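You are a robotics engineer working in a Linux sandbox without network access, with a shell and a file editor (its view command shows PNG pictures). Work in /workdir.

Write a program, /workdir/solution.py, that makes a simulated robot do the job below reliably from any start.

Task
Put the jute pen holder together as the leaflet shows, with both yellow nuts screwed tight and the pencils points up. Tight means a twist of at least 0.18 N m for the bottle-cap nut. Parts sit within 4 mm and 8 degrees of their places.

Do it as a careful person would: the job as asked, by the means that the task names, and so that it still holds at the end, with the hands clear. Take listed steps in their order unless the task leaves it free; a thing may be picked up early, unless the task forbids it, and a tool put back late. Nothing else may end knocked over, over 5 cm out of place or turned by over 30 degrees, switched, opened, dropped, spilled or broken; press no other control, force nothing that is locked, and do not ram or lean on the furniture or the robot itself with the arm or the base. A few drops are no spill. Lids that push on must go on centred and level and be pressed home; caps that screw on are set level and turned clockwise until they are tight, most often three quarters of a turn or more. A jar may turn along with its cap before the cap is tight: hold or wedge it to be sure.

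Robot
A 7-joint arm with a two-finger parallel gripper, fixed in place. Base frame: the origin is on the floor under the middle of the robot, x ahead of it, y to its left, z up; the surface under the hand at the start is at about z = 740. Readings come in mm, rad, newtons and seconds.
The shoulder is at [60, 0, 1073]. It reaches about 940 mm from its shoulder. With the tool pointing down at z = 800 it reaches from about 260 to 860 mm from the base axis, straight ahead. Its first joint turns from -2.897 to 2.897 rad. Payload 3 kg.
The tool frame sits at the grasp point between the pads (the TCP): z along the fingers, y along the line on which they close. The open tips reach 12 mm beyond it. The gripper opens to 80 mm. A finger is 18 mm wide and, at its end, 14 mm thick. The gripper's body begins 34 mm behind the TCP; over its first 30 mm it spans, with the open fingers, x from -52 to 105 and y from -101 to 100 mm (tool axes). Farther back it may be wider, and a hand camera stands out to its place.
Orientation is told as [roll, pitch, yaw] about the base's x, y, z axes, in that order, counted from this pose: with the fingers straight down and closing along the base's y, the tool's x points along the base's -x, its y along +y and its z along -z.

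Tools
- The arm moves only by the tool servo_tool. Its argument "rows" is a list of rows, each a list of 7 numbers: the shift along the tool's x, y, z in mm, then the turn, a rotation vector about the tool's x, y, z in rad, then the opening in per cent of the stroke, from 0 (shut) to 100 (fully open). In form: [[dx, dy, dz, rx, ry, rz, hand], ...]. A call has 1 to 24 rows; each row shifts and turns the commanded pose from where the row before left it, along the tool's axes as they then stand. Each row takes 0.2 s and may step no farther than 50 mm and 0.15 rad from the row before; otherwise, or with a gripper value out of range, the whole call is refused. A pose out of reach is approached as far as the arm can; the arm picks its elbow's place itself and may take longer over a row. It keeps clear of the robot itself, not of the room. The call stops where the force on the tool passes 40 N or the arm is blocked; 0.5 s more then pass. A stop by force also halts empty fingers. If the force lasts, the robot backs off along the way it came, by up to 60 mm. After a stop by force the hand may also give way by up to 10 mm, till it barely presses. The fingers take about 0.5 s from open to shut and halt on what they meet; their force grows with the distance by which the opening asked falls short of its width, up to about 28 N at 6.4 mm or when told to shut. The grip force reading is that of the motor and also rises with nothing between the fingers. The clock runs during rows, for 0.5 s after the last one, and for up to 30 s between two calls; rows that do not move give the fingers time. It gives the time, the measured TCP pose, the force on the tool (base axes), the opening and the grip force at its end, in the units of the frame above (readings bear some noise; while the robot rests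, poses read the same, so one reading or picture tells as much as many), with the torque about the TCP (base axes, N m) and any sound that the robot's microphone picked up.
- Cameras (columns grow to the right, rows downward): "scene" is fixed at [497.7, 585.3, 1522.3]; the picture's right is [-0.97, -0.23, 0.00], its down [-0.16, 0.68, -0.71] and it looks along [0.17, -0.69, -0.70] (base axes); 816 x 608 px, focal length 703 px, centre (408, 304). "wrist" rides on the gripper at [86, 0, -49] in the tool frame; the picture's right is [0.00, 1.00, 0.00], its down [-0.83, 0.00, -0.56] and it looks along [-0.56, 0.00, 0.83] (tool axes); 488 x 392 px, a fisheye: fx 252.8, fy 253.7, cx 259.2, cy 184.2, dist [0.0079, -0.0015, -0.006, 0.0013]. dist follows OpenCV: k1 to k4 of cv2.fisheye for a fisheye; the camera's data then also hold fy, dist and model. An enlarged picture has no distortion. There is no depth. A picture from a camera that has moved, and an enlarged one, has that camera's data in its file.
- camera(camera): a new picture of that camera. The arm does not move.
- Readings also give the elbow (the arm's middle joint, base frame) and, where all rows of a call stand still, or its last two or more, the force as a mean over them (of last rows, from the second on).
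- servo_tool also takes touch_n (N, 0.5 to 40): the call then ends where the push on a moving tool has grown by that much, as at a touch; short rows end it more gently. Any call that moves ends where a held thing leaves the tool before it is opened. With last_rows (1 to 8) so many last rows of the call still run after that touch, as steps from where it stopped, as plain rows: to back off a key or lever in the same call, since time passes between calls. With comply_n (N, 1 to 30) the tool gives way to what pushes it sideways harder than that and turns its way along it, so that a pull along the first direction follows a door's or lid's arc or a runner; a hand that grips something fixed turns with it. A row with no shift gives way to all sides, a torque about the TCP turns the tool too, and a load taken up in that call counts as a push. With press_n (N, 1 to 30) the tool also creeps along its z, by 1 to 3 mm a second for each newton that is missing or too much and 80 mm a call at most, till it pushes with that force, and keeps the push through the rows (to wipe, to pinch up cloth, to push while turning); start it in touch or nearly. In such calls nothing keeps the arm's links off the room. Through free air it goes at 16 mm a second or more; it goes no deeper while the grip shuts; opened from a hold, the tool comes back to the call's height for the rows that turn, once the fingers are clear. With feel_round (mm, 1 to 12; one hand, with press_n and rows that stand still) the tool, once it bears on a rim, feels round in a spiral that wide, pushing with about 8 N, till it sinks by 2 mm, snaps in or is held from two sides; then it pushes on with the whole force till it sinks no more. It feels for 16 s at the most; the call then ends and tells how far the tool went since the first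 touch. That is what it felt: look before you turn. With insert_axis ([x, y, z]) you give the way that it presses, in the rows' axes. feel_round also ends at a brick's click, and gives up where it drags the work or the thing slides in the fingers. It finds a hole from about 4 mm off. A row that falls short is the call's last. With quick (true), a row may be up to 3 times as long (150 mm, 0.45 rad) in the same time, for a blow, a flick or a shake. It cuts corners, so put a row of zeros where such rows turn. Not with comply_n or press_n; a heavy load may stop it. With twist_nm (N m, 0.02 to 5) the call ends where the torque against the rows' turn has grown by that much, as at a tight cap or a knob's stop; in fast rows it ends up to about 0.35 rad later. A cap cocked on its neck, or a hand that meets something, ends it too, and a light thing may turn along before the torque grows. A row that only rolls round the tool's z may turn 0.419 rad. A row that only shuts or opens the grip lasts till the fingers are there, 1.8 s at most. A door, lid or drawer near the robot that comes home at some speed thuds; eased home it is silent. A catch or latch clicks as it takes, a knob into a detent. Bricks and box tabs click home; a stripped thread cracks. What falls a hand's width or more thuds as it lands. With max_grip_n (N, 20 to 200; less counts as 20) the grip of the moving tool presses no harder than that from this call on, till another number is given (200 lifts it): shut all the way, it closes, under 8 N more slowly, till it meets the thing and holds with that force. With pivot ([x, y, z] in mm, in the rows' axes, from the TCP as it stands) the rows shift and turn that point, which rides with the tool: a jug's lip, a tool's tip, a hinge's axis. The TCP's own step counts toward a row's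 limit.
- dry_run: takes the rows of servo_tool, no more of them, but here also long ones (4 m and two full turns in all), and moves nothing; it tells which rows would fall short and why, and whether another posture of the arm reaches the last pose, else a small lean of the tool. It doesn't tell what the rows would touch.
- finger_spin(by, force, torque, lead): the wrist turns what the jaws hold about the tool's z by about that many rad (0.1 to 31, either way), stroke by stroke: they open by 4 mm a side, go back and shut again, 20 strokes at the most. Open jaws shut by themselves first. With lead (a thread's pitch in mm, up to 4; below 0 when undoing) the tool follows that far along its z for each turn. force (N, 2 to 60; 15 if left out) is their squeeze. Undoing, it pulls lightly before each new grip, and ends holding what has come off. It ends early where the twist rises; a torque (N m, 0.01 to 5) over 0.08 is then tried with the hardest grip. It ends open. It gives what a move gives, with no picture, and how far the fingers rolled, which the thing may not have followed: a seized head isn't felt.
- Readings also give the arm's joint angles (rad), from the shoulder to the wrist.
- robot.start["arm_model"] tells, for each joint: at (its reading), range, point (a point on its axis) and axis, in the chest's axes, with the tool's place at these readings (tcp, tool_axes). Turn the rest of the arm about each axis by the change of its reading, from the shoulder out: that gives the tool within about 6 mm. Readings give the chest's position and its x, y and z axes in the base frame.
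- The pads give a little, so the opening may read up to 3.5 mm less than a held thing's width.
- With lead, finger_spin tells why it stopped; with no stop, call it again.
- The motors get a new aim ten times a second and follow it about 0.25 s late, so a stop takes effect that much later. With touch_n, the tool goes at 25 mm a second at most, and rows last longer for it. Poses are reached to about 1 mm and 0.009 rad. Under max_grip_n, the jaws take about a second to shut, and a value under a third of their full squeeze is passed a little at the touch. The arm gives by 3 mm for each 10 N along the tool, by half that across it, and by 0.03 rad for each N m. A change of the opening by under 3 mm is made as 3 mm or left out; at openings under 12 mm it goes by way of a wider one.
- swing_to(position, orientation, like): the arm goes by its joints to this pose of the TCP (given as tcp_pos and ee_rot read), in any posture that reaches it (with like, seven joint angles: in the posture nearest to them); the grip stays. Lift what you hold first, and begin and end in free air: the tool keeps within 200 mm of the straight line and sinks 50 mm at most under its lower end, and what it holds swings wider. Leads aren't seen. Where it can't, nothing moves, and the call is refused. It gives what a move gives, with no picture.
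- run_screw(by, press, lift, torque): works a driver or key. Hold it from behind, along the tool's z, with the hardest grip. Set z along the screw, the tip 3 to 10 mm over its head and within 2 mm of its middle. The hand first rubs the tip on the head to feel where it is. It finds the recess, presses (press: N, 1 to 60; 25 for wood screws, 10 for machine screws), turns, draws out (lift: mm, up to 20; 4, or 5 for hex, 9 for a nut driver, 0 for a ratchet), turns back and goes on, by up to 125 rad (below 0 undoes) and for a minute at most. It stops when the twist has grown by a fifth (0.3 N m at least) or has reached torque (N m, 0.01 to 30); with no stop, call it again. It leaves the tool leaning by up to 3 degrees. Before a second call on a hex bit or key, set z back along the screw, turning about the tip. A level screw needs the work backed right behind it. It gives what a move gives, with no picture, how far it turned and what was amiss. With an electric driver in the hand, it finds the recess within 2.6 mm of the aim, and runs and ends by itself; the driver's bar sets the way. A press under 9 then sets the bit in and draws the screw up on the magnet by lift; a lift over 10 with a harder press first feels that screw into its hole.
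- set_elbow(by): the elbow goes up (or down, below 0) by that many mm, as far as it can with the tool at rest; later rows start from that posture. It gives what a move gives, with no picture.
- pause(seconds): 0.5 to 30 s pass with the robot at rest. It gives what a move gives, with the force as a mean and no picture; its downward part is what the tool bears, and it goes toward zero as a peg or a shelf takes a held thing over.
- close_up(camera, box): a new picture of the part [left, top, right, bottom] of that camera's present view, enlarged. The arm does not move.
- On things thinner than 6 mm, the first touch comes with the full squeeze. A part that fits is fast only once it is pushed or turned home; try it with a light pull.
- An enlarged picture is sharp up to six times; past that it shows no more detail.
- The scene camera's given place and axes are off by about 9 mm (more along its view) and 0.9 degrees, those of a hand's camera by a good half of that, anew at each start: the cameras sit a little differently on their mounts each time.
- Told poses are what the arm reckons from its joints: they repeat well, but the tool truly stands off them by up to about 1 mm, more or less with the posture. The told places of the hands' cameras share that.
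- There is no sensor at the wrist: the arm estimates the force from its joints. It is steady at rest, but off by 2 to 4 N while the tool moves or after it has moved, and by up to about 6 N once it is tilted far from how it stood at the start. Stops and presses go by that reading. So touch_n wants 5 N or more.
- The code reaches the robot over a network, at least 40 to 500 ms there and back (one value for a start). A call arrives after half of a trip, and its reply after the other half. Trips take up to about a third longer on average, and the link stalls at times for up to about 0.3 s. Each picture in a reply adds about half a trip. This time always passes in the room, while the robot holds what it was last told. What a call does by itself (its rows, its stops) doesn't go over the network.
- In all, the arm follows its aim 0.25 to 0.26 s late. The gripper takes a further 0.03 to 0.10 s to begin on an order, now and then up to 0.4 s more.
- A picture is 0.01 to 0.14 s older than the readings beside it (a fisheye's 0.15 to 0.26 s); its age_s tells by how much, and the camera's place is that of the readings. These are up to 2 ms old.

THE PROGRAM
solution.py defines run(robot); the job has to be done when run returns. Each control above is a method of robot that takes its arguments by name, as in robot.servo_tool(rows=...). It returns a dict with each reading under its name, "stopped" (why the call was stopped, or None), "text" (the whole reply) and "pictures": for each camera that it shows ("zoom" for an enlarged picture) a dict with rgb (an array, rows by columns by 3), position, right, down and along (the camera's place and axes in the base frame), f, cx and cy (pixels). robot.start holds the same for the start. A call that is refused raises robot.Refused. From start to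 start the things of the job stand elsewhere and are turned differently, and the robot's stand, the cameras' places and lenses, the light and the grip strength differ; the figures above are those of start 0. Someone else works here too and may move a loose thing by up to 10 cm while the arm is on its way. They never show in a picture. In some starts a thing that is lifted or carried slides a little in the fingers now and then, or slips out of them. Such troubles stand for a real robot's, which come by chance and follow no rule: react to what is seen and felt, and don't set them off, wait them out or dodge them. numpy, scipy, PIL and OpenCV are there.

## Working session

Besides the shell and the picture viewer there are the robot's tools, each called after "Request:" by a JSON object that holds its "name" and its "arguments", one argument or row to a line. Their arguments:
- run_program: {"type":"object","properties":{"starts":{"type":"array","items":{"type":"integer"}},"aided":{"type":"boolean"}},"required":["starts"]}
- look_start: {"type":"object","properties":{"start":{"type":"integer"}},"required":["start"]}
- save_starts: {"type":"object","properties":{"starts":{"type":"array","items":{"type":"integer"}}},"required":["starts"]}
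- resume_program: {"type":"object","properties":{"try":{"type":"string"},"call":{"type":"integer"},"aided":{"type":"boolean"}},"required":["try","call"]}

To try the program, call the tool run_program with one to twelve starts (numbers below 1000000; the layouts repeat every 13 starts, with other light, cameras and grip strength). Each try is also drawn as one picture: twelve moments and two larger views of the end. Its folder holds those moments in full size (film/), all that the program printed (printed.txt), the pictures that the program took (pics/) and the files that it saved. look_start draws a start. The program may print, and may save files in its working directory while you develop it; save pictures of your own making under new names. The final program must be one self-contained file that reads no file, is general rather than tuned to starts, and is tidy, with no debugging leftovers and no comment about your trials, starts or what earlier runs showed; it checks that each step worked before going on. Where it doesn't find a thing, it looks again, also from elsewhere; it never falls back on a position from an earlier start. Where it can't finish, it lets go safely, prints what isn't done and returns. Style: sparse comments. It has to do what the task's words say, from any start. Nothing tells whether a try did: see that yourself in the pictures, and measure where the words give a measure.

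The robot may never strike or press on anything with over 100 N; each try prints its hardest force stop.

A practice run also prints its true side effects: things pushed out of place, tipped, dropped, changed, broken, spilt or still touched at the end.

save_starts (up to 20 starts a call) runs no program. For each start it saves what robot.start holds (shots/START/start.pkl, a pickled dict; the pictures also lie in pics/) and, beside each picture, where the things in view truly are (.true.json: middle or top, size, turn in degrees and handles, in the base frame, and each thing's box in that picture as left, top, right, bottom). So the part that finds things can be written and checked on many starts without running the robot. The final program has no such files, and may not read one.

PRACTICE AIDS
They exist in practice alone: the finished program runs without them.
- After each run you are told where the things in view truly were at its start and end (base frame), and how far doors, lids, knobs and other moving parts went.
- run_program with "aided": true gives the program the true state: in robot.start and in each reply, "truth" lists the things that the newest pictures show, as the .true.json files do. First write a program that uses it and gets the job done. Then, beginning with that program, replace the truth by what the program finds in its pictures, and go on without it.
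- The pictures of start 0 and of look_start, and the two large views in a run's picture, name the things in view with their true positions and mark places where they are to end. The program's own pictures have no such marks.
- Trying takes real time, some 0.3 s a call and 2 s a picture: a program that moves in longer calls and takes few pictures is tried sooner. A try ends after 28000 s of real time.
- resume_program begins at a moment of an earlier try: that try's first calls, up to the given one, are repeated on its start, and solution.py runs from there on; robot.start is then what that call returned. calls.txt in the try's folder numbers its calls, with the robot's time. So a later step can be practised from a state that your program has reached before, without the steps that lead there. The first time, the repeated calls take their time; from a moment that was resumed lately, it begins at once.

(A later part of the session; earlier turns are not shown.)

```bash
cd /workdir && cat src/d_parts.py src/e_fit.py src/f_arm.py
```

```text
# ---------------------------------------------------------------- the kit and the hand (mm)

SIDES = (-1, 1)
SLAB, BLOCK_TOP, COLLAR_TOP, STUD_TOP = 18, 46, 30, 66
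ROW, CAN_X, STUD_X, HOLE_Y, HOLE_X = 16, 33, 105, -41, 42
TALL, SHORT, REEL, YOKE, NUT, BANGLE, DIVIDER, EARS, PENCIL = 117, 70, 34, 5, 15, 12, 56, 16, 135


def countersunk(at):
    return disc(5.5, (BLOCK_TOP - 1.25, BLOCK_TOP), "block", at), disc(4.35, (SLAB + 2, BLOCK_TOP - 1.25), "hole", at)


def can(height):
    return [disc(24.9, (1.5, height - 0.8), "twine", holes=[disc(21.1, (2, height - 0.8), "copper")])]


def divider(paint, slot_up):
    thick, middle, top = (-1.9, 1.9), DIVIDER / 2, DIVIDER
    solids = [box((s * 2.5, s * 19.7), thick, (0, top - EARS), paint) for s in SIDES]
    solids += [box((s * 2.5, s * 25), thick, (top - EARS, top), paint) for s in SIDES]
    return solids + [box((-2.6, 2.6), thick, (0, middle) if slot_up else (middle, top), paint)]


def pencil(paint):
    """Its z runs from the butt to the point."""
    cone = [disc(3.2 - 0.56 * i, (116.5 + 3 * i, 119.5 + 3 * i), "cedar") for i in range(4)]
    return [disc(3.5, (0, 116.5), paint), *cone, disc(0.7, (128.5, PENCIL))]


SHAPES = {
    "base": [
        box((-124.7, 124.7), (-54.8, 54.8), (2.6, SLAB), "marble"),
        box((-61.9, 61.9), (HOLE_Y - 10.8, HOLE_Y + 10.8), (SLAB, BLOCK_TOP), "block",
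            [hole for i in (-1, 0, 1) for hole in countersunk((i * HOLE_X, HOLE_Y))]),
        *(tube(29.25, 26.4, (SLAB, COLLAR_TOP - 1.3), "brass", (s * CAN_X, ROW)) for s in SIDES),
        *(disc(2.95, (SLAB, STUD_TOP - 0.8), "steel", (s * STUD_X, ROW)) for s in SIDES)],
    "tall can": can(TALL),
    "short can": can(SHORT),
    "reel": [disc(13.4, (0.2, 3.6), "beech"),
             disc(12.7, (3.6, REEL - 3.8), "thread", holes=[disc(3.6, (5, REEL - 3.8), "hole")]),
             disc(13.4, (REEL - 3.8, REEL - 0.3), "beech", holes=[disc(3.6, (0, REEL - 0.3), "hole")])],
    "yoke": [box((-66, 66), (-34.1, 34.1), (0.8, 4.2), "teal",
                 [disc(26.35, (0.8, 4.2), "teal", (s * CAN_X, 0)) for s in SIDES]),
             *(box((s * 66, s * 121), (-16.1, 16.1), (0.8, 4.2), "teal",
                   [disc(4.1, (0.8, 4.2), "teal", (s * STUD_X, 0))]) for s in SIDES)],
    "nut": [disc(14.95, (0.3, NUT - 0.8), "yellow"), disc(13.1, (0.1, 0.3), "insert")],
    "red bangle": [tube(29.85, 26.3, (0.9, BANGLE - 1.1), "red")],
    "green bangle": [tube(29.85, 26.3, (0.9, BANGLE - 1.1), "green")],
    "orange divider": divider("orange", True),
    "blue divider": divider("blue", False),
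    "leaflet": [Solid(False, Pose(R=rot(EX * -28.5 * DEG)) * Pose((0, 1, 150)), (211, 1, 150), "paper"),
                box((-211, 211), (150, 230), (0, 120))],
    "cradle": [*(box((s * 55, s * 65), (-34, 34), (0, 16)) for s in SIDES), box((-55, 55), (-7, 7), (0, 6))],
    "divider rack": [box((-30, 30), (-41, 41), (0, 17))],
    "pencil rack": [box((-43, 43), (-51, 51), (0, 4)),
                    *(box((s * 33, s * 43), (-51, 51), (4, 14.5)) for s in SIDES)],
    **{paint + " pencil": pencil(paint) for paint in ("red", "yellow", "blue")},
}


def part(kind, pose):
    return Thing(kind, SHAPES[kind], pose)


def fingers(opening, painted=False):
    pad, side = ("pad", "finger") if painted else ("", "")
    solids = []
    for s in SIDES:
        y = opening / 2
        solids += [box((-8.5, 8.5), (s * y, s * (y + 9.8)), (-5.5, 10.2), pad),
                   box((-8.5, 8.5), (s * (y + 9.8), s * (y + 14.8)), (-5.5, 10.2), side),
                   box((-10.5, 10.5), (s * (y + 8), s * (y + 20)), (-16, -4.5)),
                   box((-11, 11), (s * (y + 10), s * (y + 26)), (-36, -16))]
    return solids


def hand_body():
    camera = Solid(False, Pose((87, 0, -64), rot(EY * -34 * DEG)), (13, 13, 13), "")
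    stalk = Solid(False, Pose((54, 0, -82), rot(EY * -24 * DEG)), (28, 6, 6), "")
    return [box((-20, 20), (-101, 101), (-50, -34)), box((-25, 25), (-103, 101), (-80, -50)),
            box((-31, 31), (-104, 101), (-112, -80)), box((-52, -28), (-17, 17), (-85, -44)),
            camera, stalk, disc(45, (-175, -108)), box((-22, 22), (-100, 96), (-152, -112))]


HAND = hand_body()


# ---------------------------------------------------------------- fitting outlines

# hue and its tolerance in degrees, least and most saturation
PAINTS = {
    "teal": (177, 20, 0.28, 1.0),
    "green": (105, 45, 0.28, 1.0),
    "red": (2, 13, 0.46, 1.0),
    "yellow": (49, 11, 0.52, 1.0),
    "orange": (22, 10, 0.64, 1.0),
    "blue": (226, 20, 0.28, 1.0),
    "brass": (48, 9, 0.38, 1.0),
    "block": (18, 9, 0.24, 0.70),
    "copper": (14, 18, 0.72, 1.0),
    "beech": (38, 7, 0.28, 0.62),
    "cedar": (35, 12, 0.15, 0.58),
    "twine": (31, 9, 0.22, 0.60),
    "wood": (31, 6, 0.24, 0.54),
    "marble": (0, 180, 0.0, 0.22),
    "paper": (0, 180, 0.0, 0.20),
    "thread": (0, 180, 0.0, 0.32),
    "insert": (0, 180, 0.0, 0.32),
    "steel": (0, 180, 0.0, 0.28),
    "finger": (0, 180, 0.0, 0.25),
}
WOOD = np.array([1.0, 0.8, 0.59])
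DARK = ("hole", "pad")
CLOSE_TO_WOOD = ("beech", "cedar", "twine")
BLEACHED = ("yellow", "orange", "red", "beech")


def soft(x):
    return 0.5 + 0.5 * np.tanh(x)


def likeness(rgb, paint):
    hue, tolerance, least, most = PAINTS[paint]
    hsv = cv2.cvtColor(np.ascontiguousarray(rgb, np.float32), cv2.COLOR_RGB2HSV)
    glare = soft((rgb[..., 0] - 238) / 8) if paint in BLEACHED else 0
    off = np.abs((hsv[..., 0] - hue - 8 * glare + 180) % 360 - 180)
    like = soft((tolerance + 8 * glare - off) / 2.5) if tolerance < 180 else np.ones_like(off)
    if least > 0:
        like = like * soft((hsv[..., 1] - least * (1 - 0.45 * glare)) / 0.05)
    if most < 1:
        like = like * soft((most - hsv[..., 1]) / 0.05)
    return like


def white_balance(views):
    """Gains that give the commonest colour, the table's, its usual tint."""
    pixels = np.vstack([view.rgb[view.clear][::7] for view in views]) + 1
    tints, tint = np.log(pixels / pixels[:, :1]), np.log(WOOD)
    for reach in (0.4, 0.15, 0.08, 0.08):
        near = np.abs(tints - tint).max(1) < reach
        if near.any():
            tint = np.median(tints[near], 0)
    return (WOOD / np.exp(tint)).astype(np.float32)


def side_score(paint, beyond, near, far):
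    """How well colours on the two sides of an edge fit a paint on the near side."""
    if paint in DARK:
        return soft(np.log((far.sum(-1) + 20) / (near.sum(-1) + 20)) / 0.15 - 1)
    if paint not in PAINTS or (paint, beyond) == ("twine", "copper"):
        return np.ones(near.shape[:-1])
    score = 0.05 + 0.95 * likeness(near, paint)
    if not beyond and paint not in CLOSE_TO_WOOD:
        score = score * (1 - 0.8 * likeness(far, paint))
    return score


class Outline:
    """Points where a thing's paint meets another in one view."""

    def __init__(self, view, camera, thing, others=(), step=2.0):
        self.view = view
        eye = thing.pose.inv()(camera.p)
        shapes = [s for solid in thing.solids if solid.paint for s in (solid, *solid.holes)]
        found = [shape.edges(eye, step) for shape in shapes]
        self.shape = np.concatenate([np.full(len(p), i) for i, (p, _) in enumerate(found)])
        self.points, tangents = (np.vstack(column) for column in zip(*found))
        self.across = unit(np.cross(tangents, self.points - eye))
        uv = view.project(thing.pose(self.points), camera)
        ahead = (thing.pose(self.points) - camera.p) @ camera.R[:, 2] > 10
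        tangents = tangents[self.keep(view.inside(uv, 6) & ahead)]

        world, across = thing.pose(self.points), self.across @ thing.pose.R.T
        reach = np.linalg.norm(world - camera.p, axis=1)
        offsets = np.array([-1.0, -0.04, 0.04, 1.0])
        rays = unit(world + offsets[:, None, None] * across - camera.p).reshape(-1, 3)
        depth, paint, owner = (a.reshape(4, -1) for a in cast([thing, *others], camera.p, rays))
        mine = (owner[1:3] == 0) & (np.abs(depth[1:3] - reach) < 2.5)
        clean = (paint[0] == paint[1]) & (paint[2] == paint[3]) & (paint[1] != paint[2])
        covered = ((owner > 0) & (depth < reach - 2.5)).any(0)
        painted = (mine & (paint[1:3] != "")).any(0)
        self.paints, self.foreign = paint[1:3].T, owner[1:3].T > 0
        tangents = tangents[self.keep(painted & clean & ~covered)]

        self.uv = view.project(thing.pose(self.points), camera)
        self.along = unit(view.project(thing.pose(self.points + 0.1 * tangents), camera) - self.uv)
        outward = (view.project(thing.pose(self.points + 0.1 * self.across), camera) - self.uv) * 10
        self.normal = self.along[:, ::-1] * (1, -1)
        self.scale = (outward * self.normal).sum(1)
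        self.normal *= np.sign(self.scale)[:, None]
        self.scale = np.abs(self.scale)

    def keep(self, mask):
        for name in ("points", "across", "shape", "paints", "foreign"):
            if hasattr(self, name):
                setattr(self, name, getattr(self, name)[mask])
        return mask

    def scan(self, reach, taps):
        """Scores each place within reach (mm) across the outline as the edge."""
        self.pitch = np.maximum(reach * self.scale / taps, 0.7)
        self.taps = taps
        offsets = np.arange(-taps - 3, taps + 4) * self.pitch[:, None]
        line = self.uv[:, None] + offsets[..., None] * self.normal[:, None]
        spread = np.maximum(0.3 * self.scale, 1)[:, None, None] * self.along[:, None]
        colour = np.mean([self.view.sample(line + k * spread) for k in (-1, -0.5, 0, 0.5, 1)], 0)
        slope = ndimage.gaussian_filter1d(colour, 1.1, axis=1, order=1)[:, 3:-3]
        self.slope = np.linalg.norm(slope, axis=-1)
        contrast = self.slope / (colour[:, 3:-3].mean(-1) + 25)
        self.score = contrast / (contrast + 0.04) * self.view.inside(line[:, 3:-3])
        for a, b in set(map(tuple, self.paints)):
            rows = (self.paints == (a, b)).all(1)
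            before, after = colour[rows, :-6], colour[rows, 6:]
            for side, fits in enumerate((side_score(a, b, before, after), side_score(b, a, after, before))):
                self.score[rows] *= np.maximum(fits, 0.35 * self.foreign[rows, side, None])

    def match(self, expected, width):
        """Takes the best edge near each expected offset (pixels)."""
        rows = np.arange(len(self.uv))
        slope = self.slope
        peak = np.zeros(slope.shape, bool)
        peak[:, 1:-1] = (slope[:, 1:-1] >= slope[:, :-2]) & (slope[:, 1:-1] > slope[:, 2:])
        offsets = np.arange(-self.taps, self.taps + 1) * self.pitch[:, None]
        width = np.maximum(width * self.scale, 1.5 * self.pitch)[:, None]
        value = peak * self.score * np.exp(-0.5 * ((offsets - expected[:, None]) / width) ** 2)
        best = np.clip(value.argmax(1), 1, 2 * self.taps - 1)
        a, b, c = (slope[rows, best + k] for k in (-1, 0, 1))
        fine = np.clip(0.5 * (a - c) / np.minimum(a - 2 * b + c, -1e-6), -0.5, 0.5)
        self.offset = offsets[rows, best] + fine * self.pitch
        self.weight = self.score[rows, best] * (value[rows, best] > 0.03)

    def shift(self, camera, pose):
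        return ((self.view.project(pose(self.points), camera) - self.uv) * self.normal).sum(1)


class Sight:
    """A thing in a view; place(x) gives the camera's and the thing's pose for parameters x."""

    def __init__(self, view, thing, place, others=(), step=2.0):
        self.view, self.thing, self.place, self.others, self.step = view, thing, place, others, step

    def outline(self, x):
        camera, pose = self.place(x)
        outline = Outline(self.view, camera, self.thing.at(pose), self.others, self.step)
        nudges = np.eye(len(x)) * 1e-4
        outline.jacobian = np.column_stack([outline.shift(*self.place(x + d)) / 1e-4 for d in nudges])
        return outline


def fit(sights, sigma, trials=None, reaches=(2.5, 1.0), x=None):
    """Parameters that lay the outlines on the pictures' edges, and the share of them that fits."""
    sigma = np.asarray(sigma, float)
    x = np.zeros(len(sigma)) if x is None else np.array(x, float)
    if trials is not None:
        total = np.zeros(len(trials))
        for o in (sight.outline(x) for sight in sights):
            if len(o.uv):
                shifts = trials @ o.jacobian.T
                o.scan(np.percentile(np.abs(shifts / o.scale).max(0), 80) + 1, 30)
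                score = ndimage.maximum_filter1d(o.score, 3, axis=1)
                index = np.rint(shifts / o.pitch).astype(int) + o.taps
                valid = (index >= 0) & (index <= 2 * o.taps)
                total += (score[np.arange(len(o.uv)), np.clip(index, 0, 2 * o.taps)] * valid).sum(1)
        x = x + trials[(total * np.exp(-((trials / sigma) ** 2).sum(1) / 60)).argmax()]
    share = 0.0
    for reach in reaches:
        outlines = [o for o in (sight.outline(x) for sight in sights) if len(o.uv)]
        if sum(len(o.uv) for o in outlines) < 10:
            return x, 0.0
        for o in outlines:
            o.scan(reach, 14)
        scale = np.concatenate([o.scale for o in outlines])
        jacobian = np.vstack([o.jacobian for o in outlines]) / scale[:, None]
        step = np.zeros(len(x))
        for width in reach * np.array([0.7, 0.4, 0.25]):
            for o in outlines:
                o.match(o.jacobian @ step, width)
            offset = np.concatenate([o.offset for o in outlines]) / scale
            weight = np.concatenate([o.weight for o in outlines])
            noise = np.hypot(0.5 * width, 0.4 / scale)
            for _ in range(4):
                error = offset - jacobian @ step
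                w = weight / (1 + (error / noise) ** 2) ** 2 / (2 * noise) ** 2
                normal = (jacobian.T * w) @ jacobian + np.diag(sigma ** -2)
                step = np.linalg.solve(normal, jacobian.T @ (w * offset) - x / sigma ** 2)
        x = x + step
        error = offset - jacobian @ step
        share = np.mean(np.clip(weight * 5 - 0.75, 0, 1) * (np.abs(error) < np.hypot(0.4, 0.8 / scale)))
    return x, float(share)


def grid(size, **axes):
    """Trial parameters: for each index ('i0', ...) a pair of reach and spacing."""
    ranges = [np.zeros(1)] * size
    for name, (reach, spacing) in axes.items():
        n = int(round(reach / spacing))
        ranges[int(name[1:])] = np.arange(-n, n + 1) * spacing
    return np.array(list(itertools.product(*ranges)))


# ---------------------------------------------------------------- arm and cameras

class Arm:
    def __init__(self, robot):
        self.robot, self.reading = robot, robot.start
        self.kin = Kinematics(robot.start)
        self.aim = self.pose
        self.opening = 80.0

    @property
    def pose(self):
        return reading_pose(self.reading)

    @property
    def joints(self):
        return np.array(self.reading["joint angles"])

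    @property
    def width(self):
        return self.reading["grip_width"]

    @property
    def gripping(self):
        return self.reading["grasp_force"] > 2 and self.width > 1.2

    def rows(self, poses, step, turn):
        rows, last = [], self.aim
        for pose in poses:
            spin = rotvec(last.R.T @ pose.R)
            n = int(np.ceil(max(np.linalg.norm(pose.p - last.p) / step, np.linalg.norm(spin) / turn, 1e-9)))
            for i in range(n):
                shift = (pose.p - last.p) / n @ last.R @ rot(spin * i / n)
                rows.append([*map(float, shift), *map(float, spin / n), self.opening / 0.8])
            last = pose
        return rows

    def send(self, rows, **guard):
        for i in range(0, len(rows), 24):
            self.reading = self.robot.servo_tool(rows=rows[i:i + 24], **guard)
            if self.reading["stopped"]:
                return False
        return True

    def still(self, count):
        return [[0, 0, 0, 0, 0, 0, self.opening / 0.8]] * count

    def holds(self):
        """A soft thing gives in the grip, so a slack grip is read a second time."""
        if not self.gripping:
            self.grip(self.opening)
        return self.gripping

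    def false_alarm(self):
        return "left the tool" in (self.reading["stopped"] or "") and self.holds()

    def move(self, *poses, step=40, turn=0.14, rest=2, free=True, **guard):
        """Straight through the poses. A free move ends in the air, where the reading shows the aim."""
        for _ in range(4):
            done = self.send(self.rows(poses, step, turn) + self.still(rest), **guard)
            self.aim = self.pose if free or not done else poses[-1]
            if not self.false_alarm():
                break
            poses = poses[np.argmin([np.linalg.norm(pose.p - self.aim.p) for pose in poses]):]
        return done

    def feel(self, pose, step, push, rest=1):
        """Towards a pose till the push has grown by so much."""
        return self.move(pose, step=step, rest=rest, free=False, touch_n=push)

    def grip(self, opening, **limit):
        self.opening = float(np.clip(opening, 0, 80))
        for _ in range(3):
            if self.send(self.still(2), **limit):
                break
            self.aim = self.pose

    def swing(self, pose, joints):
        angles = Rotation.from_matrix(pose.R @ DOWN).as_euler("xyz")
        for _ in range(4):
            try:
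                self.reading = self.robot.swing_to(position=pose.p.tolist(), orientation=angles.tolist(),
                                                   like=[float(q) for q in joints])
            except self.robot.Refused:
                return False
            self.aim = self.pose
            if not self.false_alarm():
                break
        self.send(self.still(1))
        self.aim = self.pose
        return True


class Eyes:
    """Takes pictures and corrects them for the wrist camera's mounting and colour cast."""

    def __init__(self, arm):
        self.arm, self.robot = arm, arm.robot
        self.lens = View(self.robot.start["pictures"]["wrist"])
        self.mount, self.pictures = arm.pose.inv() * self.lens.told, 1
        self.correction = np.zeros(6)
        self.gains = np.ones(3, np.float32)

    def camera(self, tool):
        return (tool * self.mount).nudged(self.correction)

    def correct(self, view):
        view.camera = view.told.nudged(self.correction)
        if view.dist is not None:
            view.clear = view.uncovered([view.hand])
        return view

    def wrist(self, picture):
        view = View(picture)
        view.rgb *= self.gains
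        self.pictures += 1
        off = (self.arm.pose * self.mount).inv() * view.told
        self.mount = self.mount.nudged(np.r_[off.p, rotvec(off.R)] / self.pictures)
        view.tool, view.width = view.told * self.mount.inv(), self.arm.width
        view.hand = Thing("hand", HAND + fingers(view.width), view.tool)
        return self.correct(view)

    def wide(self):
        return self.wrist(self.robot.camera(camera="wrist")["pictures"]["wrist"])

    def zoom(self, points, margin):
        """A close-up of these points and of margin (mm) round them."""
        camera = self.camera(self.arm.pose)
        around = np.vstack([camera.R.T[:2], -camera.R.T[:2]]) * margin
        uv = self.lens.project((np.reshape(points, (-1, 1, 3)) + around).reshape(-1, 3), camera)
        size = self.lens.rgb.shape[1::-1]
        low, high = np.clip(uv.min(0), 0, size), np.clip(uv.max(0), 0, size)
        if (high - low).min() < 12:
            return self.wide()
        reply = self.robot.close_up(camera="wrist", box=[float(v) for v in (*low, *high)])
        return self.wrist(reply["pictures"]["zoom"])

    def looking_at(self, point, axes, distance):
        """The tool's pose that shows the point from that far, clear of the fingers."""
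        camera = self.camera(Pose(R=axes))
        return Pose(point - distance * camera.R @ rot(EX * 8 * DEG) @ EZ - camera.p, axes)
```

```bash
cd /workdir && cat src/g_chart.py src/g_world.py src/h_plan.py
```

```text
# ---------------------------------------------------------------- searching the table

CELL = 2.5
MARKS = ("teal", "green", "red", "yellow", "orange", "blue", "brass", "block", "marble", "copper",
         "hole", "beech", "thread", "insert")
# paints that stand out by their brightness, and the size in pixels of the surroundings they are compared with
SHADES = {"hole": 5, "beech": 14, "twine": 25}


def mark(view, paint):
    like = likeness(view.rgb, paint) if paint in PAINTS else 1
    if paint in SHADES:
        light = np.log(view.rgb.sum(-1) + 20)
        light -= cv2.GaussianBlur(light, (0, 0), SHADES[paint] * (4 if view.dist is None else 1))
        like = like * (soft((-0.25 - light) / 0.1) if paint in DARK else soft((light - 0.1) / 0.08))
    return like.astype(np.float32)


def stencil(thing):
    """For each of a thing's paints: its height and where it shows from above."""
    reach = max(np.abs(thing.pose(s.edges(EZ, 10)[0])[:, :2]).max() for s in thing.solids) * 1.15 + 14
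    axis = np.arange(-int(reach / CELL), int(reach / CELL) + 1) * CELL
    x, y = np.meshgrid(axis, axis)
    eye = EZ * 2e4
    rays = unit(np.column_stack([x.ravel(), y.ravel(), 0 * x.ravel()]) - eye)
    paints = cast([thing], eye, rays)[1]
    filled = [Solid(s.round, s.pose, s.half, "") for s in thing.solids]
    heights = eye[2] + rays[:, 2] * cast([Thing("", filled, thing.pose)], eye, rays)[0]
    marks = [paint for paint in MARKS if (paints == paint).sum() > 3] or ["twine"]
    return [(paint, round(np.median(heights[paints == paint])), (paints == paint).reshape(x.shape)) for paint in marks]


class Chart:
    """Wide views laid on level planes, to look for things by their paints."""

    def __init__(self, views, table, centre, reach):
        self.views, self.table = views, table
        axis = np.arange(-reach, reach, CELL)
        self.x, self.y = np.meshgrid(centre[0] + axis, centre[1] + axis)
        self.masks = [view.clear.astype(np.float32) for view in views]
        self.places = {}

    def explain(self, thing):
        """Leaves out the pixels that show this thing."""
        for view, mask in zip(self.views, self.masks):
            mask *= view.uncovered([thing], 0)

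    def samples(self, paint, height):
        if height not in self.places:
            points = np.stack([self.x, self.y, np.full(self.x.shape, self.table + height)], -1)
            self.places[height] = [view.project(points).astype(np.float32) for view in self.views]
        for view, mask, uv in zip(self.views, self.masks, self.places[height]):
            yield view.sample(uv, mark(view, paint)), view.sample(uv, mask) * view.inside(uv)

    def layer(self, paint, height):
        likes, seen = map(np.array, zip(*self.samples(paint, height)))
        count = seen.sum(0)
        return (likes * seen).sum(0) / (count + 0.3), count / (count + 0.3)

    def find(self, thing, yaws, count):
        """The likeliest poses, with scores, of a thing that rests on the table as given."""
        layers = [(*self.layer(paint, height), mask) for paint, height, mask in stencil(thing)]
        best, turn = np.full(self.x.shape, -1.0), np.zeros(self.x.shape)
        for yaw in yaws:
            score = 0
            for like, seen, mask in layers:
                spin = cv2.getRotationMatrix2D((len(mask) // 2,) * 2, -yaw / DEG, 1)
                inner = cv2.warpAffine(mask.astype(np.float32), spin, mask.shape)
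                away = ndimage.distance_transform_edt(inner < 0.5) * CELL
                outer = ((away > 4) & (away < 11)).astype(np.float32)
                shown = np.maximum(cv2.filter2D(seen, -1, inner / inner.sum()), 0.6)
                score = score + cv2.filter2D(like, -1, inner / inner.sum() - outer / outer.sum()) / shown
            better = score > best
            best[better], turn[better] = score[better], yaw
        found = []
        for _ in range(count):
            at = np.unravel_index(best.argmax(), best.shape)
            found.append((best[at] / len(layers), flat(self.x[at], self.y[at], self.table, turn[at]) * thing.pose))
            best[np.hypot(self.x - self.x[at], self.y - self.y[at]) < 26] = -1
        return found


class Silhouette:
    """Where a view shows a part's paints that the known things do not account for."""

    ALIKE = {"red": "copper", "orange": "copper", "copper": "red", "yellow": "brass", "thread": "marble"}

    def __init__(self, view, thing, others):
        paints = {shape.paint for solid in thing.solids for shape in (solid, *solid.holes)} - {"", "hole", "cedar", "insert"}
        depth, known = view.render([view.hand, *others])
        doubtful = np.isin(known, ["paper", *paints, *(self.ALIKE.get(paint, paint) for paint in paints)])
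        self.depth, doubtful = (cv2.resize(image.astype(np.float32), view.rgb.shape[1::-1])
                                for image in (np.minimum(depth, 1e3), ndimage.binary_dilation(doubtful)))
        like = np.max([mark(view, paint) for paint in paints], 0) * (1 - 0.65 * doubtful)
        self.view, self.like = view, 0.85 * like + 0.15 * cv2.GaussianBlur(like, (0, 0), view.f[0] / 60)

    def score(self, points):
        uv = self.view.project(points)
        hidden = self.view.sample(uv, self.depth) < np.linalg.norm(points - self.view.camera.p, axis=-1) - 3
        return np.where(hidden | ~self.view.inside(uv), 0.3, self.view.sample(uv, self.like))


def tumble(thing, views, others, centre, reach, count):
    """The likeliest poses, with scores, of a part that may lean any way above a place on the table."""
    rng = np.random.default_rng(len(views))
    silhouettes = [Silhouette(view, thing, others) for view in views]
    points = rng.permutation(np.vstack([s.cloud for s in thing.solids if s.paint not in ("", "cedar", "insert")]))[:70]
    pivot = points.mean(0)

    def score(places):
        return np.mean([s.score(places) for s in silhouettes], 0) * (places[..., 2] > centre[2] - 2)

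    def rate(turns, places):
        return score((points - pivot) @ turns.transpose(0, 2, 1) + places[:, None]).mean(1)

    seeds = centre + rng.uniform((-reach, -reach, 0), (reach, reach, 160), (600, 600, 3))
    seeds = seeds.reshape(-1, 3)[np.argsort(-score(seeds).ravel())[:500]]
    turns = Rotation.from_quat(rng.normal(size=(6000, 4))).as_matrix()
    places = rng.choice(seeds, len(turns)) - np.einsum("nij,nj->ni", turns, rng.choice(points - pivot, len(turns)))
    scores = rate(turns, places)
    for size in np.geomspace(700, 150, 70):
        keep = np.argsort(-scores)[:int(size)]
        turns, places, scores = turns[keep], places[keep], scores[keep]
        steps = rng.normal(size=(len(keep), 6)) * rng.uniform(0, size / 700, (len(keep), 1))
        tried = Rotation.from_rotvec(0.3 * steps[:, :3]).as_matrix() @ turns, places + 9 * steps[:, 3:]
        rated = rate(*tried)
        better = rated > scores
        turns[better], places[better], scores[better] = tried[0][better], tried[1][better], rated[better]
    found = []
    for _ in range(count):
        i = scores.argmax()
        found.append((scores[i], Pose(places[i] - turns[i] @ pivot, turns[i])))
        scores[(np.linalg.norm(places - places[i], axis=1) < 15) & (np.abs(turns[:, :, 2] @ turns[i, :, 2]) > 0.96)] = 0
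    return found


# ---------------------------------------------------------------- what stands where

class Skyline:
    """How high things stand at and near each place."""

    def __init__(self, points, table, walls):
        self.walls = walls
        heights = np.full((400, 400), float(table))
        np.maximum.at(heights, self.cells(points), points[:, 2])
        self.heights = ndimage.maximum_filter(heights, 7)

    @staticmethod
    def cells(points):
        return tuple(np.clip(points[:, :2] // 6 + 200, 0, 399).astype(int).T)

    def headroom(self, points):
        return (points[:, 2] - self.heights[self.cells(points)]).min()

    def room(self, points):
        return min([self.headroom(points)] + [wall.distance(points).min() - 8 for wall in self.walls])


class World:
    def __init__(self, table):
        self.table = table
        self.base, self.middle = None, np.array([450.0, 0.0, table])
        self.loose, self.fitted, self.fixed, self.walls = [], [], [], []
        self.clutter = self.bare = np.zeros((0, 2))
        self.mishaps = []

    def things(self, *without):
        everything = [self.base, *self.fitted, *self.loose, *self.fixed]
        return [thing for thing in everything if thing and thing not in without]

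    def mounted(self, kind):
        return next((thing for thing in (self.base, *self.fitted) if thing.kind == kind), None)

    def around(self, point, *without):
        return [thing for thing in self.things(*without) if thing.distance(point) < 130]

    def move_base(self, pose):
        shift = pose * self.base.pose.inv()
        for thing in (self.base, *self.fitted):
            thing.pose = shift * thing.pose

    def unclutter(self, *things):
        """What has been recognised is no longer clutter."""
        places = np.column_stack([self.clutter, np.full(len(self.clutter), self.table)])
        self.clutter = self.clutter[np.min([thing.distance(places) for thing in things], 0) > 16]

    def obstacles(self, point, *without, reach=300):
        """Points of what surely stands near a point, and of how low and how high unknown things may stand."""
        layers = [np.column_stack([self.clutter, np.full(len(self.clutter), self.table + h)]) for h in (24, 53)]
        things = [thing for thing in self.things(*without) + self.walls if thing not in without]
        known = np.vstack([np.zeros((0, 3)), *(thing.points() for thing in things)])
        return [p[np.linalg.norm(p[:, :2] - point[:2], axis=1) < reach] for p in (known, *layers)]

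    def skyline(self, *without):
        points = np.vstack(self.obstacles(np.zeros(3), *self.walls, *without, reach=np.inf))
        return Skyline(points, self.table, self.walls)

    def arm_room(self, limbs):
        """How far the arm keeps from the walls and the leaflet."""
        big = self.walls + [thing for thing in self.fixed if thing.kind == "leaflet"]
        return min([100] + [thing.distance(limbs).min() - ARM_RADIUS for thing in big])

    def ill_luck(self, tool):
        """How often the hand has been blocked on its way to about this pose."""
        return sum(np.linalg.norm((tool.p - other.p)[:2]) < 25 and angle_between(tool, other) < 0.25
                   for other in self.mishaps)

    def hidden(self, eye, points, *without):
        """The share of these points that other things hide."""
        away = np.reshape(points, (-1, 3)) - eye
        return np.mean(cast(self.things(*without), eye, unit(away))[0] < np.linalg.norm(away, axis=1) - 3)

    def free_spot(self, thing, shoulder):
        """A bare place on the table that is easy to reach and has room for the thing."""
        near, needed = thing.pose.p, 160 if thing.kind == "yoke" else 105
        taken = np.vstack(self.obstacles(near, thing, reach=np.inf))[:, :2]
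        places = np.column_stack([self.bare, np.full(len(self.bare), self.table)])
        room = np.min([cKDTree(taken).query(self.bare)[0], *(wall.distance(places) - 110 for wall in self.walls)], 0)
        radius = np.linalg.norm(self.bare - shoulder[:2], axis=1)
        cost = np.linalg.norm(self.bare - near[:2], axis=1) + 5 * np.maximum(np.abs(radius - 550) - 120, 0)
        return places[(cost + 0.5 * np.maximum(needed - room, 0) ** 2).argmin()]


# ---------------------------------------------------------------- choosing grasps

PAD = 3.0
EYE = np.array([86.0, 0.0, -49.0])
ROUND = np.arange(0, 360, 10) * DEG
TWOFOLD = np.array([0, np.pi])
TILTS = (0, 10, 18, 25, 32, 40, 47, 54, -10, -20, -30, -38, -46, -54)
HAND_POINTS = np.vstack([solid.edges(EZ, 25)[0] for solid in HAND])


class Grasp:
    """The tool's pose in a part's frame, with the pads' middle at a point of it."""

    def __init__(self, point, width, tilt, yaw=0, roll=0, cost=0.0):
        axes = tool_axes(yaw * DEG, tilt * DEG, roll * DEG)
        self.pose = Pose(np.array(point, float) - axes[:, 2] * PAD, axes)
        self.width, self.cost = width, cost + 0.4 * (tilt / 20) ** 2 + 0.1 * abs(roll)


def over(floor, tilt):
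    """The lowest height of the pads' middle that keeps the tips off a floor."""
    return floor + 10.6 * np.cos(tilt * DEG) + 8.5 * abs(np.sin(tilt * DEG))


def off_table(height, tilt):
    """The pads' offset from a thin part that lies on its side, with the tips just bearing on the table."""
    return np.sign(tilt) * (height - over(-3, 90 - abs(tilt)))


def round_grasps(width, heights):
    """Across a round part: by its middle, or a little short of it where the hand leans far."""
    return [Grasp((-np.sign(t) * short, 0, max(h, over(0, t))), width, t, cost=c + 0.6 * short)
            for t in TILTS for h, c in heights for short in ((0, 5) if abs(t) > 28 else (0,))]


def grasps(kind):
    """The ways to hold a part, the turns about its axis that leave it the same, and how it may be rocked."""
    if kind.endswith("can"):
        top = TALL if kind == "tall can" else SHORT
        return round_grasps(50, [(top - 17, 0), (top - 8, 2), (top / 2, 2)]), ROUND, (0, 6, -6)
    if kind == "reel":
        return round_grasps(26, [(20, 0), (26, 2), (32, 5)]), ROUND, (0, 8, -8, 16, -16)
    if kind == "nut":
        from_below = [Grasp((0, 0, NUT - h), 30, t, cost=-12) for t, h in ((130, 13.5), (126, 17), (-144, 15))]
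        return round_grasps(30, [(0, 0), (17, 4)]) + from_below, ROUND, (0, 7, -7, 14, -14)
    if kind.endswith("bangle"):
        return round_grasps(60, [(0, 0)]), ROUND, (0,)
    if kind == "yoke":
        return [Grasp((x, 0, max(z, over(floor, t))), width, t, yaw=180, roll=r, cost=x / 30 + c)
                for x, width in ((44, 68), (52, 68), (79, 32)) for z, floor, c in ((4, -8, 0), (8, -2, 1.5))
                for t in (0, 8, 16, 25, 34) for r in (0, -5, 5, -10, 10) if width * np.tan(abs(r) * DEG) < 7
                ], TWOFOLD, (0,)
    if kind.endswith("divider"):
        holds = [(t, DIVIDER - depth, c) for t in TILTS for depth, c in ((5, 0), (1, 1.5))]
        faces = [Grasp((x, 0, h), 4, t, cost=c + 0.5 + abs(x - 13 * np.sign(-t or 1)) / 13)
                 for x in (0, 13, -13) for t, h, c in holds]
        edges = [Grasp((0, 0, h), 50, t, yaw=90 + skew, cost=c + abs(skew) / 5)
                 for skew in (0, 11, -11) for t, h, c in holds]
        lying = [Grasp((0, off_table(2, t), DIVIDER - 8), 50, t, yaw=90, cost=3) for t in (56, 66, -44, -54, -66)]
        return faces + edges + lying, TWOFOLD, (0,)
    return [Grasp((x, 0, z), 7, t, cost=c + abs(z - 72) / 10 + abs(t - 54) / 40 - 0.4 * (t / 20) ** 2)
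            for z in (62, 72, 82) for t in (46, 54, 62, 70, -68, -78)
            for x, c in ((0, 0), (-3 * np.sign(t), 1), (off_table(3.5, t), 6))], np.arange(0, 360, 6) * DEG, (0,)


def pinches(kind):
    """Where a part can be taken at all: a point, the axis that the pads close on, and the width there."""
    if kind.endswith("can"):
        top = TALL if kind == "tall can" else SHORT
        return [((0, 0, z), "y", 50) for z in (top - 15, top - 5, top / 2, 10)] + [((0, 23, top - 6), "y", 4)]
    if kind == "reel":
        return [((0, 0, z), "y", 26) for z in (17, 30, 5)] + [((0, 0, REEL / 2), "z", REEL)]
    if kind == "nut":
        return [((0, 0, z), "y", 30) for z in (11, 4)] + [((0, 0, NUT / 2), "z", NUT)]
    if kind.endswith("bangle"):
        return [((0, 0, 8), "y", 60), ((0, 28, 7), "y", 4), ((0, 28, BANGLE / 2), "z", BANGLE)]
    if kind == "yoke":
        return [((x, 0, 3), "y", 68 if x < 66 else 32) for x in (0, 25, 55, 79, 112)] + [((0, 24, 2.5), "z", YOKE)]
    if kind.endswith("divider"):
        return [((0, 0, 48), "x", 50), ((0, 0, 20), "x", 40), ((0, 0, 28), "z", DIVIDER),
                *(((x, 0, z), "y", 4) for x, z in ((0, 50), (18, 50), (13, 28), (13, 7)))]
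    return [((0, 0, z), "y", 7) for z in (65, 85, 45, 105, 20)]


def rough_grasps(kind):
    """Ways to get hold of an awkwardly placed part, down to the very corners of the pads."""
    found = []
    for rank, (point, line, width) in enumerate(pinches(kind)):
        corner = 8 + (width / 12 if kind.endswith(("can", "bangle")) else 0)
        shifts = (0, 0), (0, 6), (7, 6), (-7, 6), (corner, corner), (-corner, corner)
        for side, angle, (x, back) in itertools.product((0, 180), range(-170, 170, 17), shifts):
            turns = {"x": (angle, 90 + side, 0), "y": (angle, side, 0), "z": (0, angle, 90 - side)}[line]
            grasp = Grasp(point, width, *turns)
            grasp.pose = grasp.pose * Pose((x, 0, -back))
            grasp.cost = rank + min(grasp.cost, 4) + 0.03 * (x * x + back * back)
            found += [grasp] * (side == 0 or line == "z" or any(point[:2]))
    return found


def clearance(solids, tool, points):
    local = tool.inv()(points)
    near = local[(np.abs(local - (20, 0, -80)) < (115, 130, 125)).all(1)]
    return min([25.0] + [solid.distance(near).min() for solid in solids if len(near)])


def way_out(tool):
    """Upwards, in the plane between the pads."""
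    return unit(EZ - tool.R[:, 1] * tool.R[2, 1])


class Stance:
    """A pose of the tool on a part, how wide the fingers may open there, and what speaks against it."""

    def __init__(self, pose, spin, cost):
        self.pose, self.spin, self.cost = pose, spin, cost
        self.opening = self.room = self.joints = self.step = None
        self.lift = self.stroke = 0


class Site:
    """Where a part is to be taken or left."""

    def __init__(self, kin, world, thing, pose, gaps, hover):
        self.kin, self.world, self.thing, self.pose = kin, world, thing, pose
        self.gaps, self.hover = gaps, hover
        self.hard, self.low, self.tall = world.obstacles(pose.p, thing)

    def stances(self, grasp, spins, rocks=(0,), lift=0):
        """Stances within reach, the handiest first."""
        found = []
        rises = self.pose.R[2] @ Rotation.from_rotvec(np.outer(spins, EZ)).as_matrix() @ grasp.pose.R
        for spin, rock in itertools.product(spins[(rises[:, 2] < -0.15) & (np.abs(rises[:, 1]) < 0.45)], rocks):
            tool = self.pose.up(lift) * Pose(R=rot(EZ * spin)) * grasp.pose
            middle, axes = tool(EZ * PAD), rot(np.cross(tool.R[:, 1], EZ) * rock * DEG) @ tool.R
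            tool = Pose(middle - axes[:, 2] * PAD, axes)
            slack = self.kin.slack(tool)
            if slack > 0:
                heading = np.arctan2(-tool.R[0, 1], tool.R[1, 1])
                cost = 0.25 * abs(wrap(heading - self.kin.azimuth(tool.p))) + 0.25 * abs(rock)
                found.append(Stance(tool, spin, cost + 4 * np.exp(-slack / 15) + 4 * np.exp(-slack / 3)))
        return sorted(found, key=lambda stance: stance.cost)

    def admits(self, stance, width):
        """Checks a stance against the surroundings and the arm, and adds to its cost."""
        pose, table = stance.pose, self.world.table
        body = pose(HAND_POINTS)[:, 2].min() - table
        tips = pose([(x, y * (width / 2 + 19), 12) for x in (-7, 7) for y in SIDES])
        if body < 2 or tips[:, 2].min() < table - 1.5:
            return False
        body = min(body, clearance(HAND, pose, self.hard))
        if body < 0.5:
            return False
        options = []
        for gap in self.gaps:
            opening = min(width + 2 * gap, 80)
            room = min(clearance(fingers(opening), pose.moved(way_out(pose) * h), self.hard) for h in (0, 9))
            options.append((0.3 * max(0, 3.5 - room) ** 2 + 0.3 * (self.gaps[0] - gap), opening, room))
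            if room > 3.5:
                break
        cost, stance.opening, room = min(options)
        stance.room = min(room, body)
        q = stance.joints = self.kin.posture(pose) if room > 0 and self.kin.slack(pose.up(self.hover)) > 0 else None
        high = None if q is None else self.kin.solve(pose.up(self.hover), q)
        elbow_room = -1 if high is None else min(self.world.arm_room(self.kin.limbs(joints)) for joints in (q, high))
        if elbow_room < 0:
            return False
        cost += 0.1 * max(0, 30 - elbow_room)
        cost += 0.06 * max(0, 9 - body) ** 2 + 3 * (clearance(HAND, pose, self.tall) < 3)
        cost += 6 * (clearance(HAND + fingers(stance.opening), pose, self.low) < 3)
        cost += 2 * self.world.hidden(pose.up(self.hover)(EYE), pose(EZ * PAD), self.thing)
        cost += 7 * self.world.ill_luck(pose)
        stance.cost += cost + max(self.kin.strain(q), self.kin.strain(high))
        return True

    def best(self, stances, width, limit):
        best = None
        for stance in stances:
            if stance.cost >= limit:
                break
            if self.admits(stance, width) and stance.cost < limit:
                best, limit = stance, stance.cost
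        return best

    def stroke(self, stances, width):
        """The best clockwise run of stances, told by its first one."""
        usable = {round(s.spin / DEG / 10) % 36: s for s in stances
                  if self.admits(s, width) and s.room > 2.5 and s.cost < 6}
        best = None
        for first, stance in usable.items():
            run = [stance]
            while len(run) < 15 and (first - len(run)) % 36 in usable:
                run.append(usable[(first - len(run)) % 36])
                if np.abs(run[-1].joints - run[-2].joints).max() > 0.6:
                    break
                cost = np.mean([s.cost for s in run]) + 25 / (len(run) - 1)
                if len(run) > 4 and (not best or cost < best[0]):
                    best = cost, stance, (len(run) - 1) * 10 * DEG
        if best:
            cost, stance, stance.stroke = best
            stance.cost = cost
            return stance


class Target(Site):
    """Where a part is to be left. Where the hand cannot follow it down, it may drop by so much."""

    def __init__(self, kin, world, thing, step):
        super().__init__(kin, world, thing, world.base.pose * step.seat, (4, 3), 60)
        self.step, self.host, self.drop = step, world.mounted(step.host), step.drop
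        self.spins = grasps(thing.kind)[1]

    def lifts(self, grasp):
        if not self.host:
            return range(0, self.drop + 1, 4)
        points = self.host.points()
        for lift in range(0, self.drop + 1, 2):
            tool = self.pose.up(lift) * grasp.pose
            if clearance(HAND, tool, points) > 2.5 and clearance(fingers(grasp.width), tool, points) > 1:
                return [lift]
        return []

    def stance(self, grasp, limit):
        for lift in self.lifts(grasp):
            extra = self.step.cost + lift * (0.12 if self.host else 0.5)
            put = extra < limit and self.best(self.stances(grasp, self.spins, lift=lift), grasp.width, limit - extra)
            if put:
                put.step, put.lift, put.cost = self.step, lift, put.cost + extra
                return put
        return None


def plan_put(targets, grasp, limit=90):
    """The best stance for leaving a part at one of these targets, or None."""
    best = None
    for target in targets:
        best = target.stance(grasp, best.cost - 0.3 if best else limit) or best
    return best


def plan_move(kin, world, thing, targets=(), rough=False):
    """The best grasp for taking a part, to one of the targets if any are given, with its stance, or None."""
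    family, spins, rocks = grasps(thing.kind)
    if rough:
        family, spins, rocks = rough_grasps(thing.kind), spins[::1 + len(spins) // 30], (0, 15, -15)
    here = Site(kin, world, thing, thing.pose, (7, 5, 3), 50)
    own = part(thing.kind, Pose()).points()
    best, limit = None, 40
    for grasp in sorted(family, key=lambda g: g.cost):
        stances = grasp.cost < limit and here.stances(grasp, spins, rocks)
        if stances and clearance(HAND + fingers(grasp.width + 10), grasp.pose, own) >= 2:
            pick = here.best(stances, grasp.width, limit - grasp.cost)
            put = pick and (plan_put(targets, grasp, limit - grasp.cost - pick.cost) if targets else Stance(None, 0, 0))
            if put:
                best, limit = (grasp, pick), grasp.cost + pick.cost + put.cost
    return best


def plan_strokes(kin, world, nut, seat):
    """The stance that allows the longest turns of a nut in its seat, or None."""
    site = Site(kin, world, nut, seat, (4, 3), 60)
    best, limit = None, 14
    for grasp in sorted(grasps("nut")[0], key=lambda g: g.cost):
        stance = grasp.cost + 2 < limit and site.stroke(site.stances(grasp, ROUND), grasp.width)
        if stance and grasp.cost + stance.cost < limit:
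            best, limit = stance, grasp.cost + stance.cost
    return best
```

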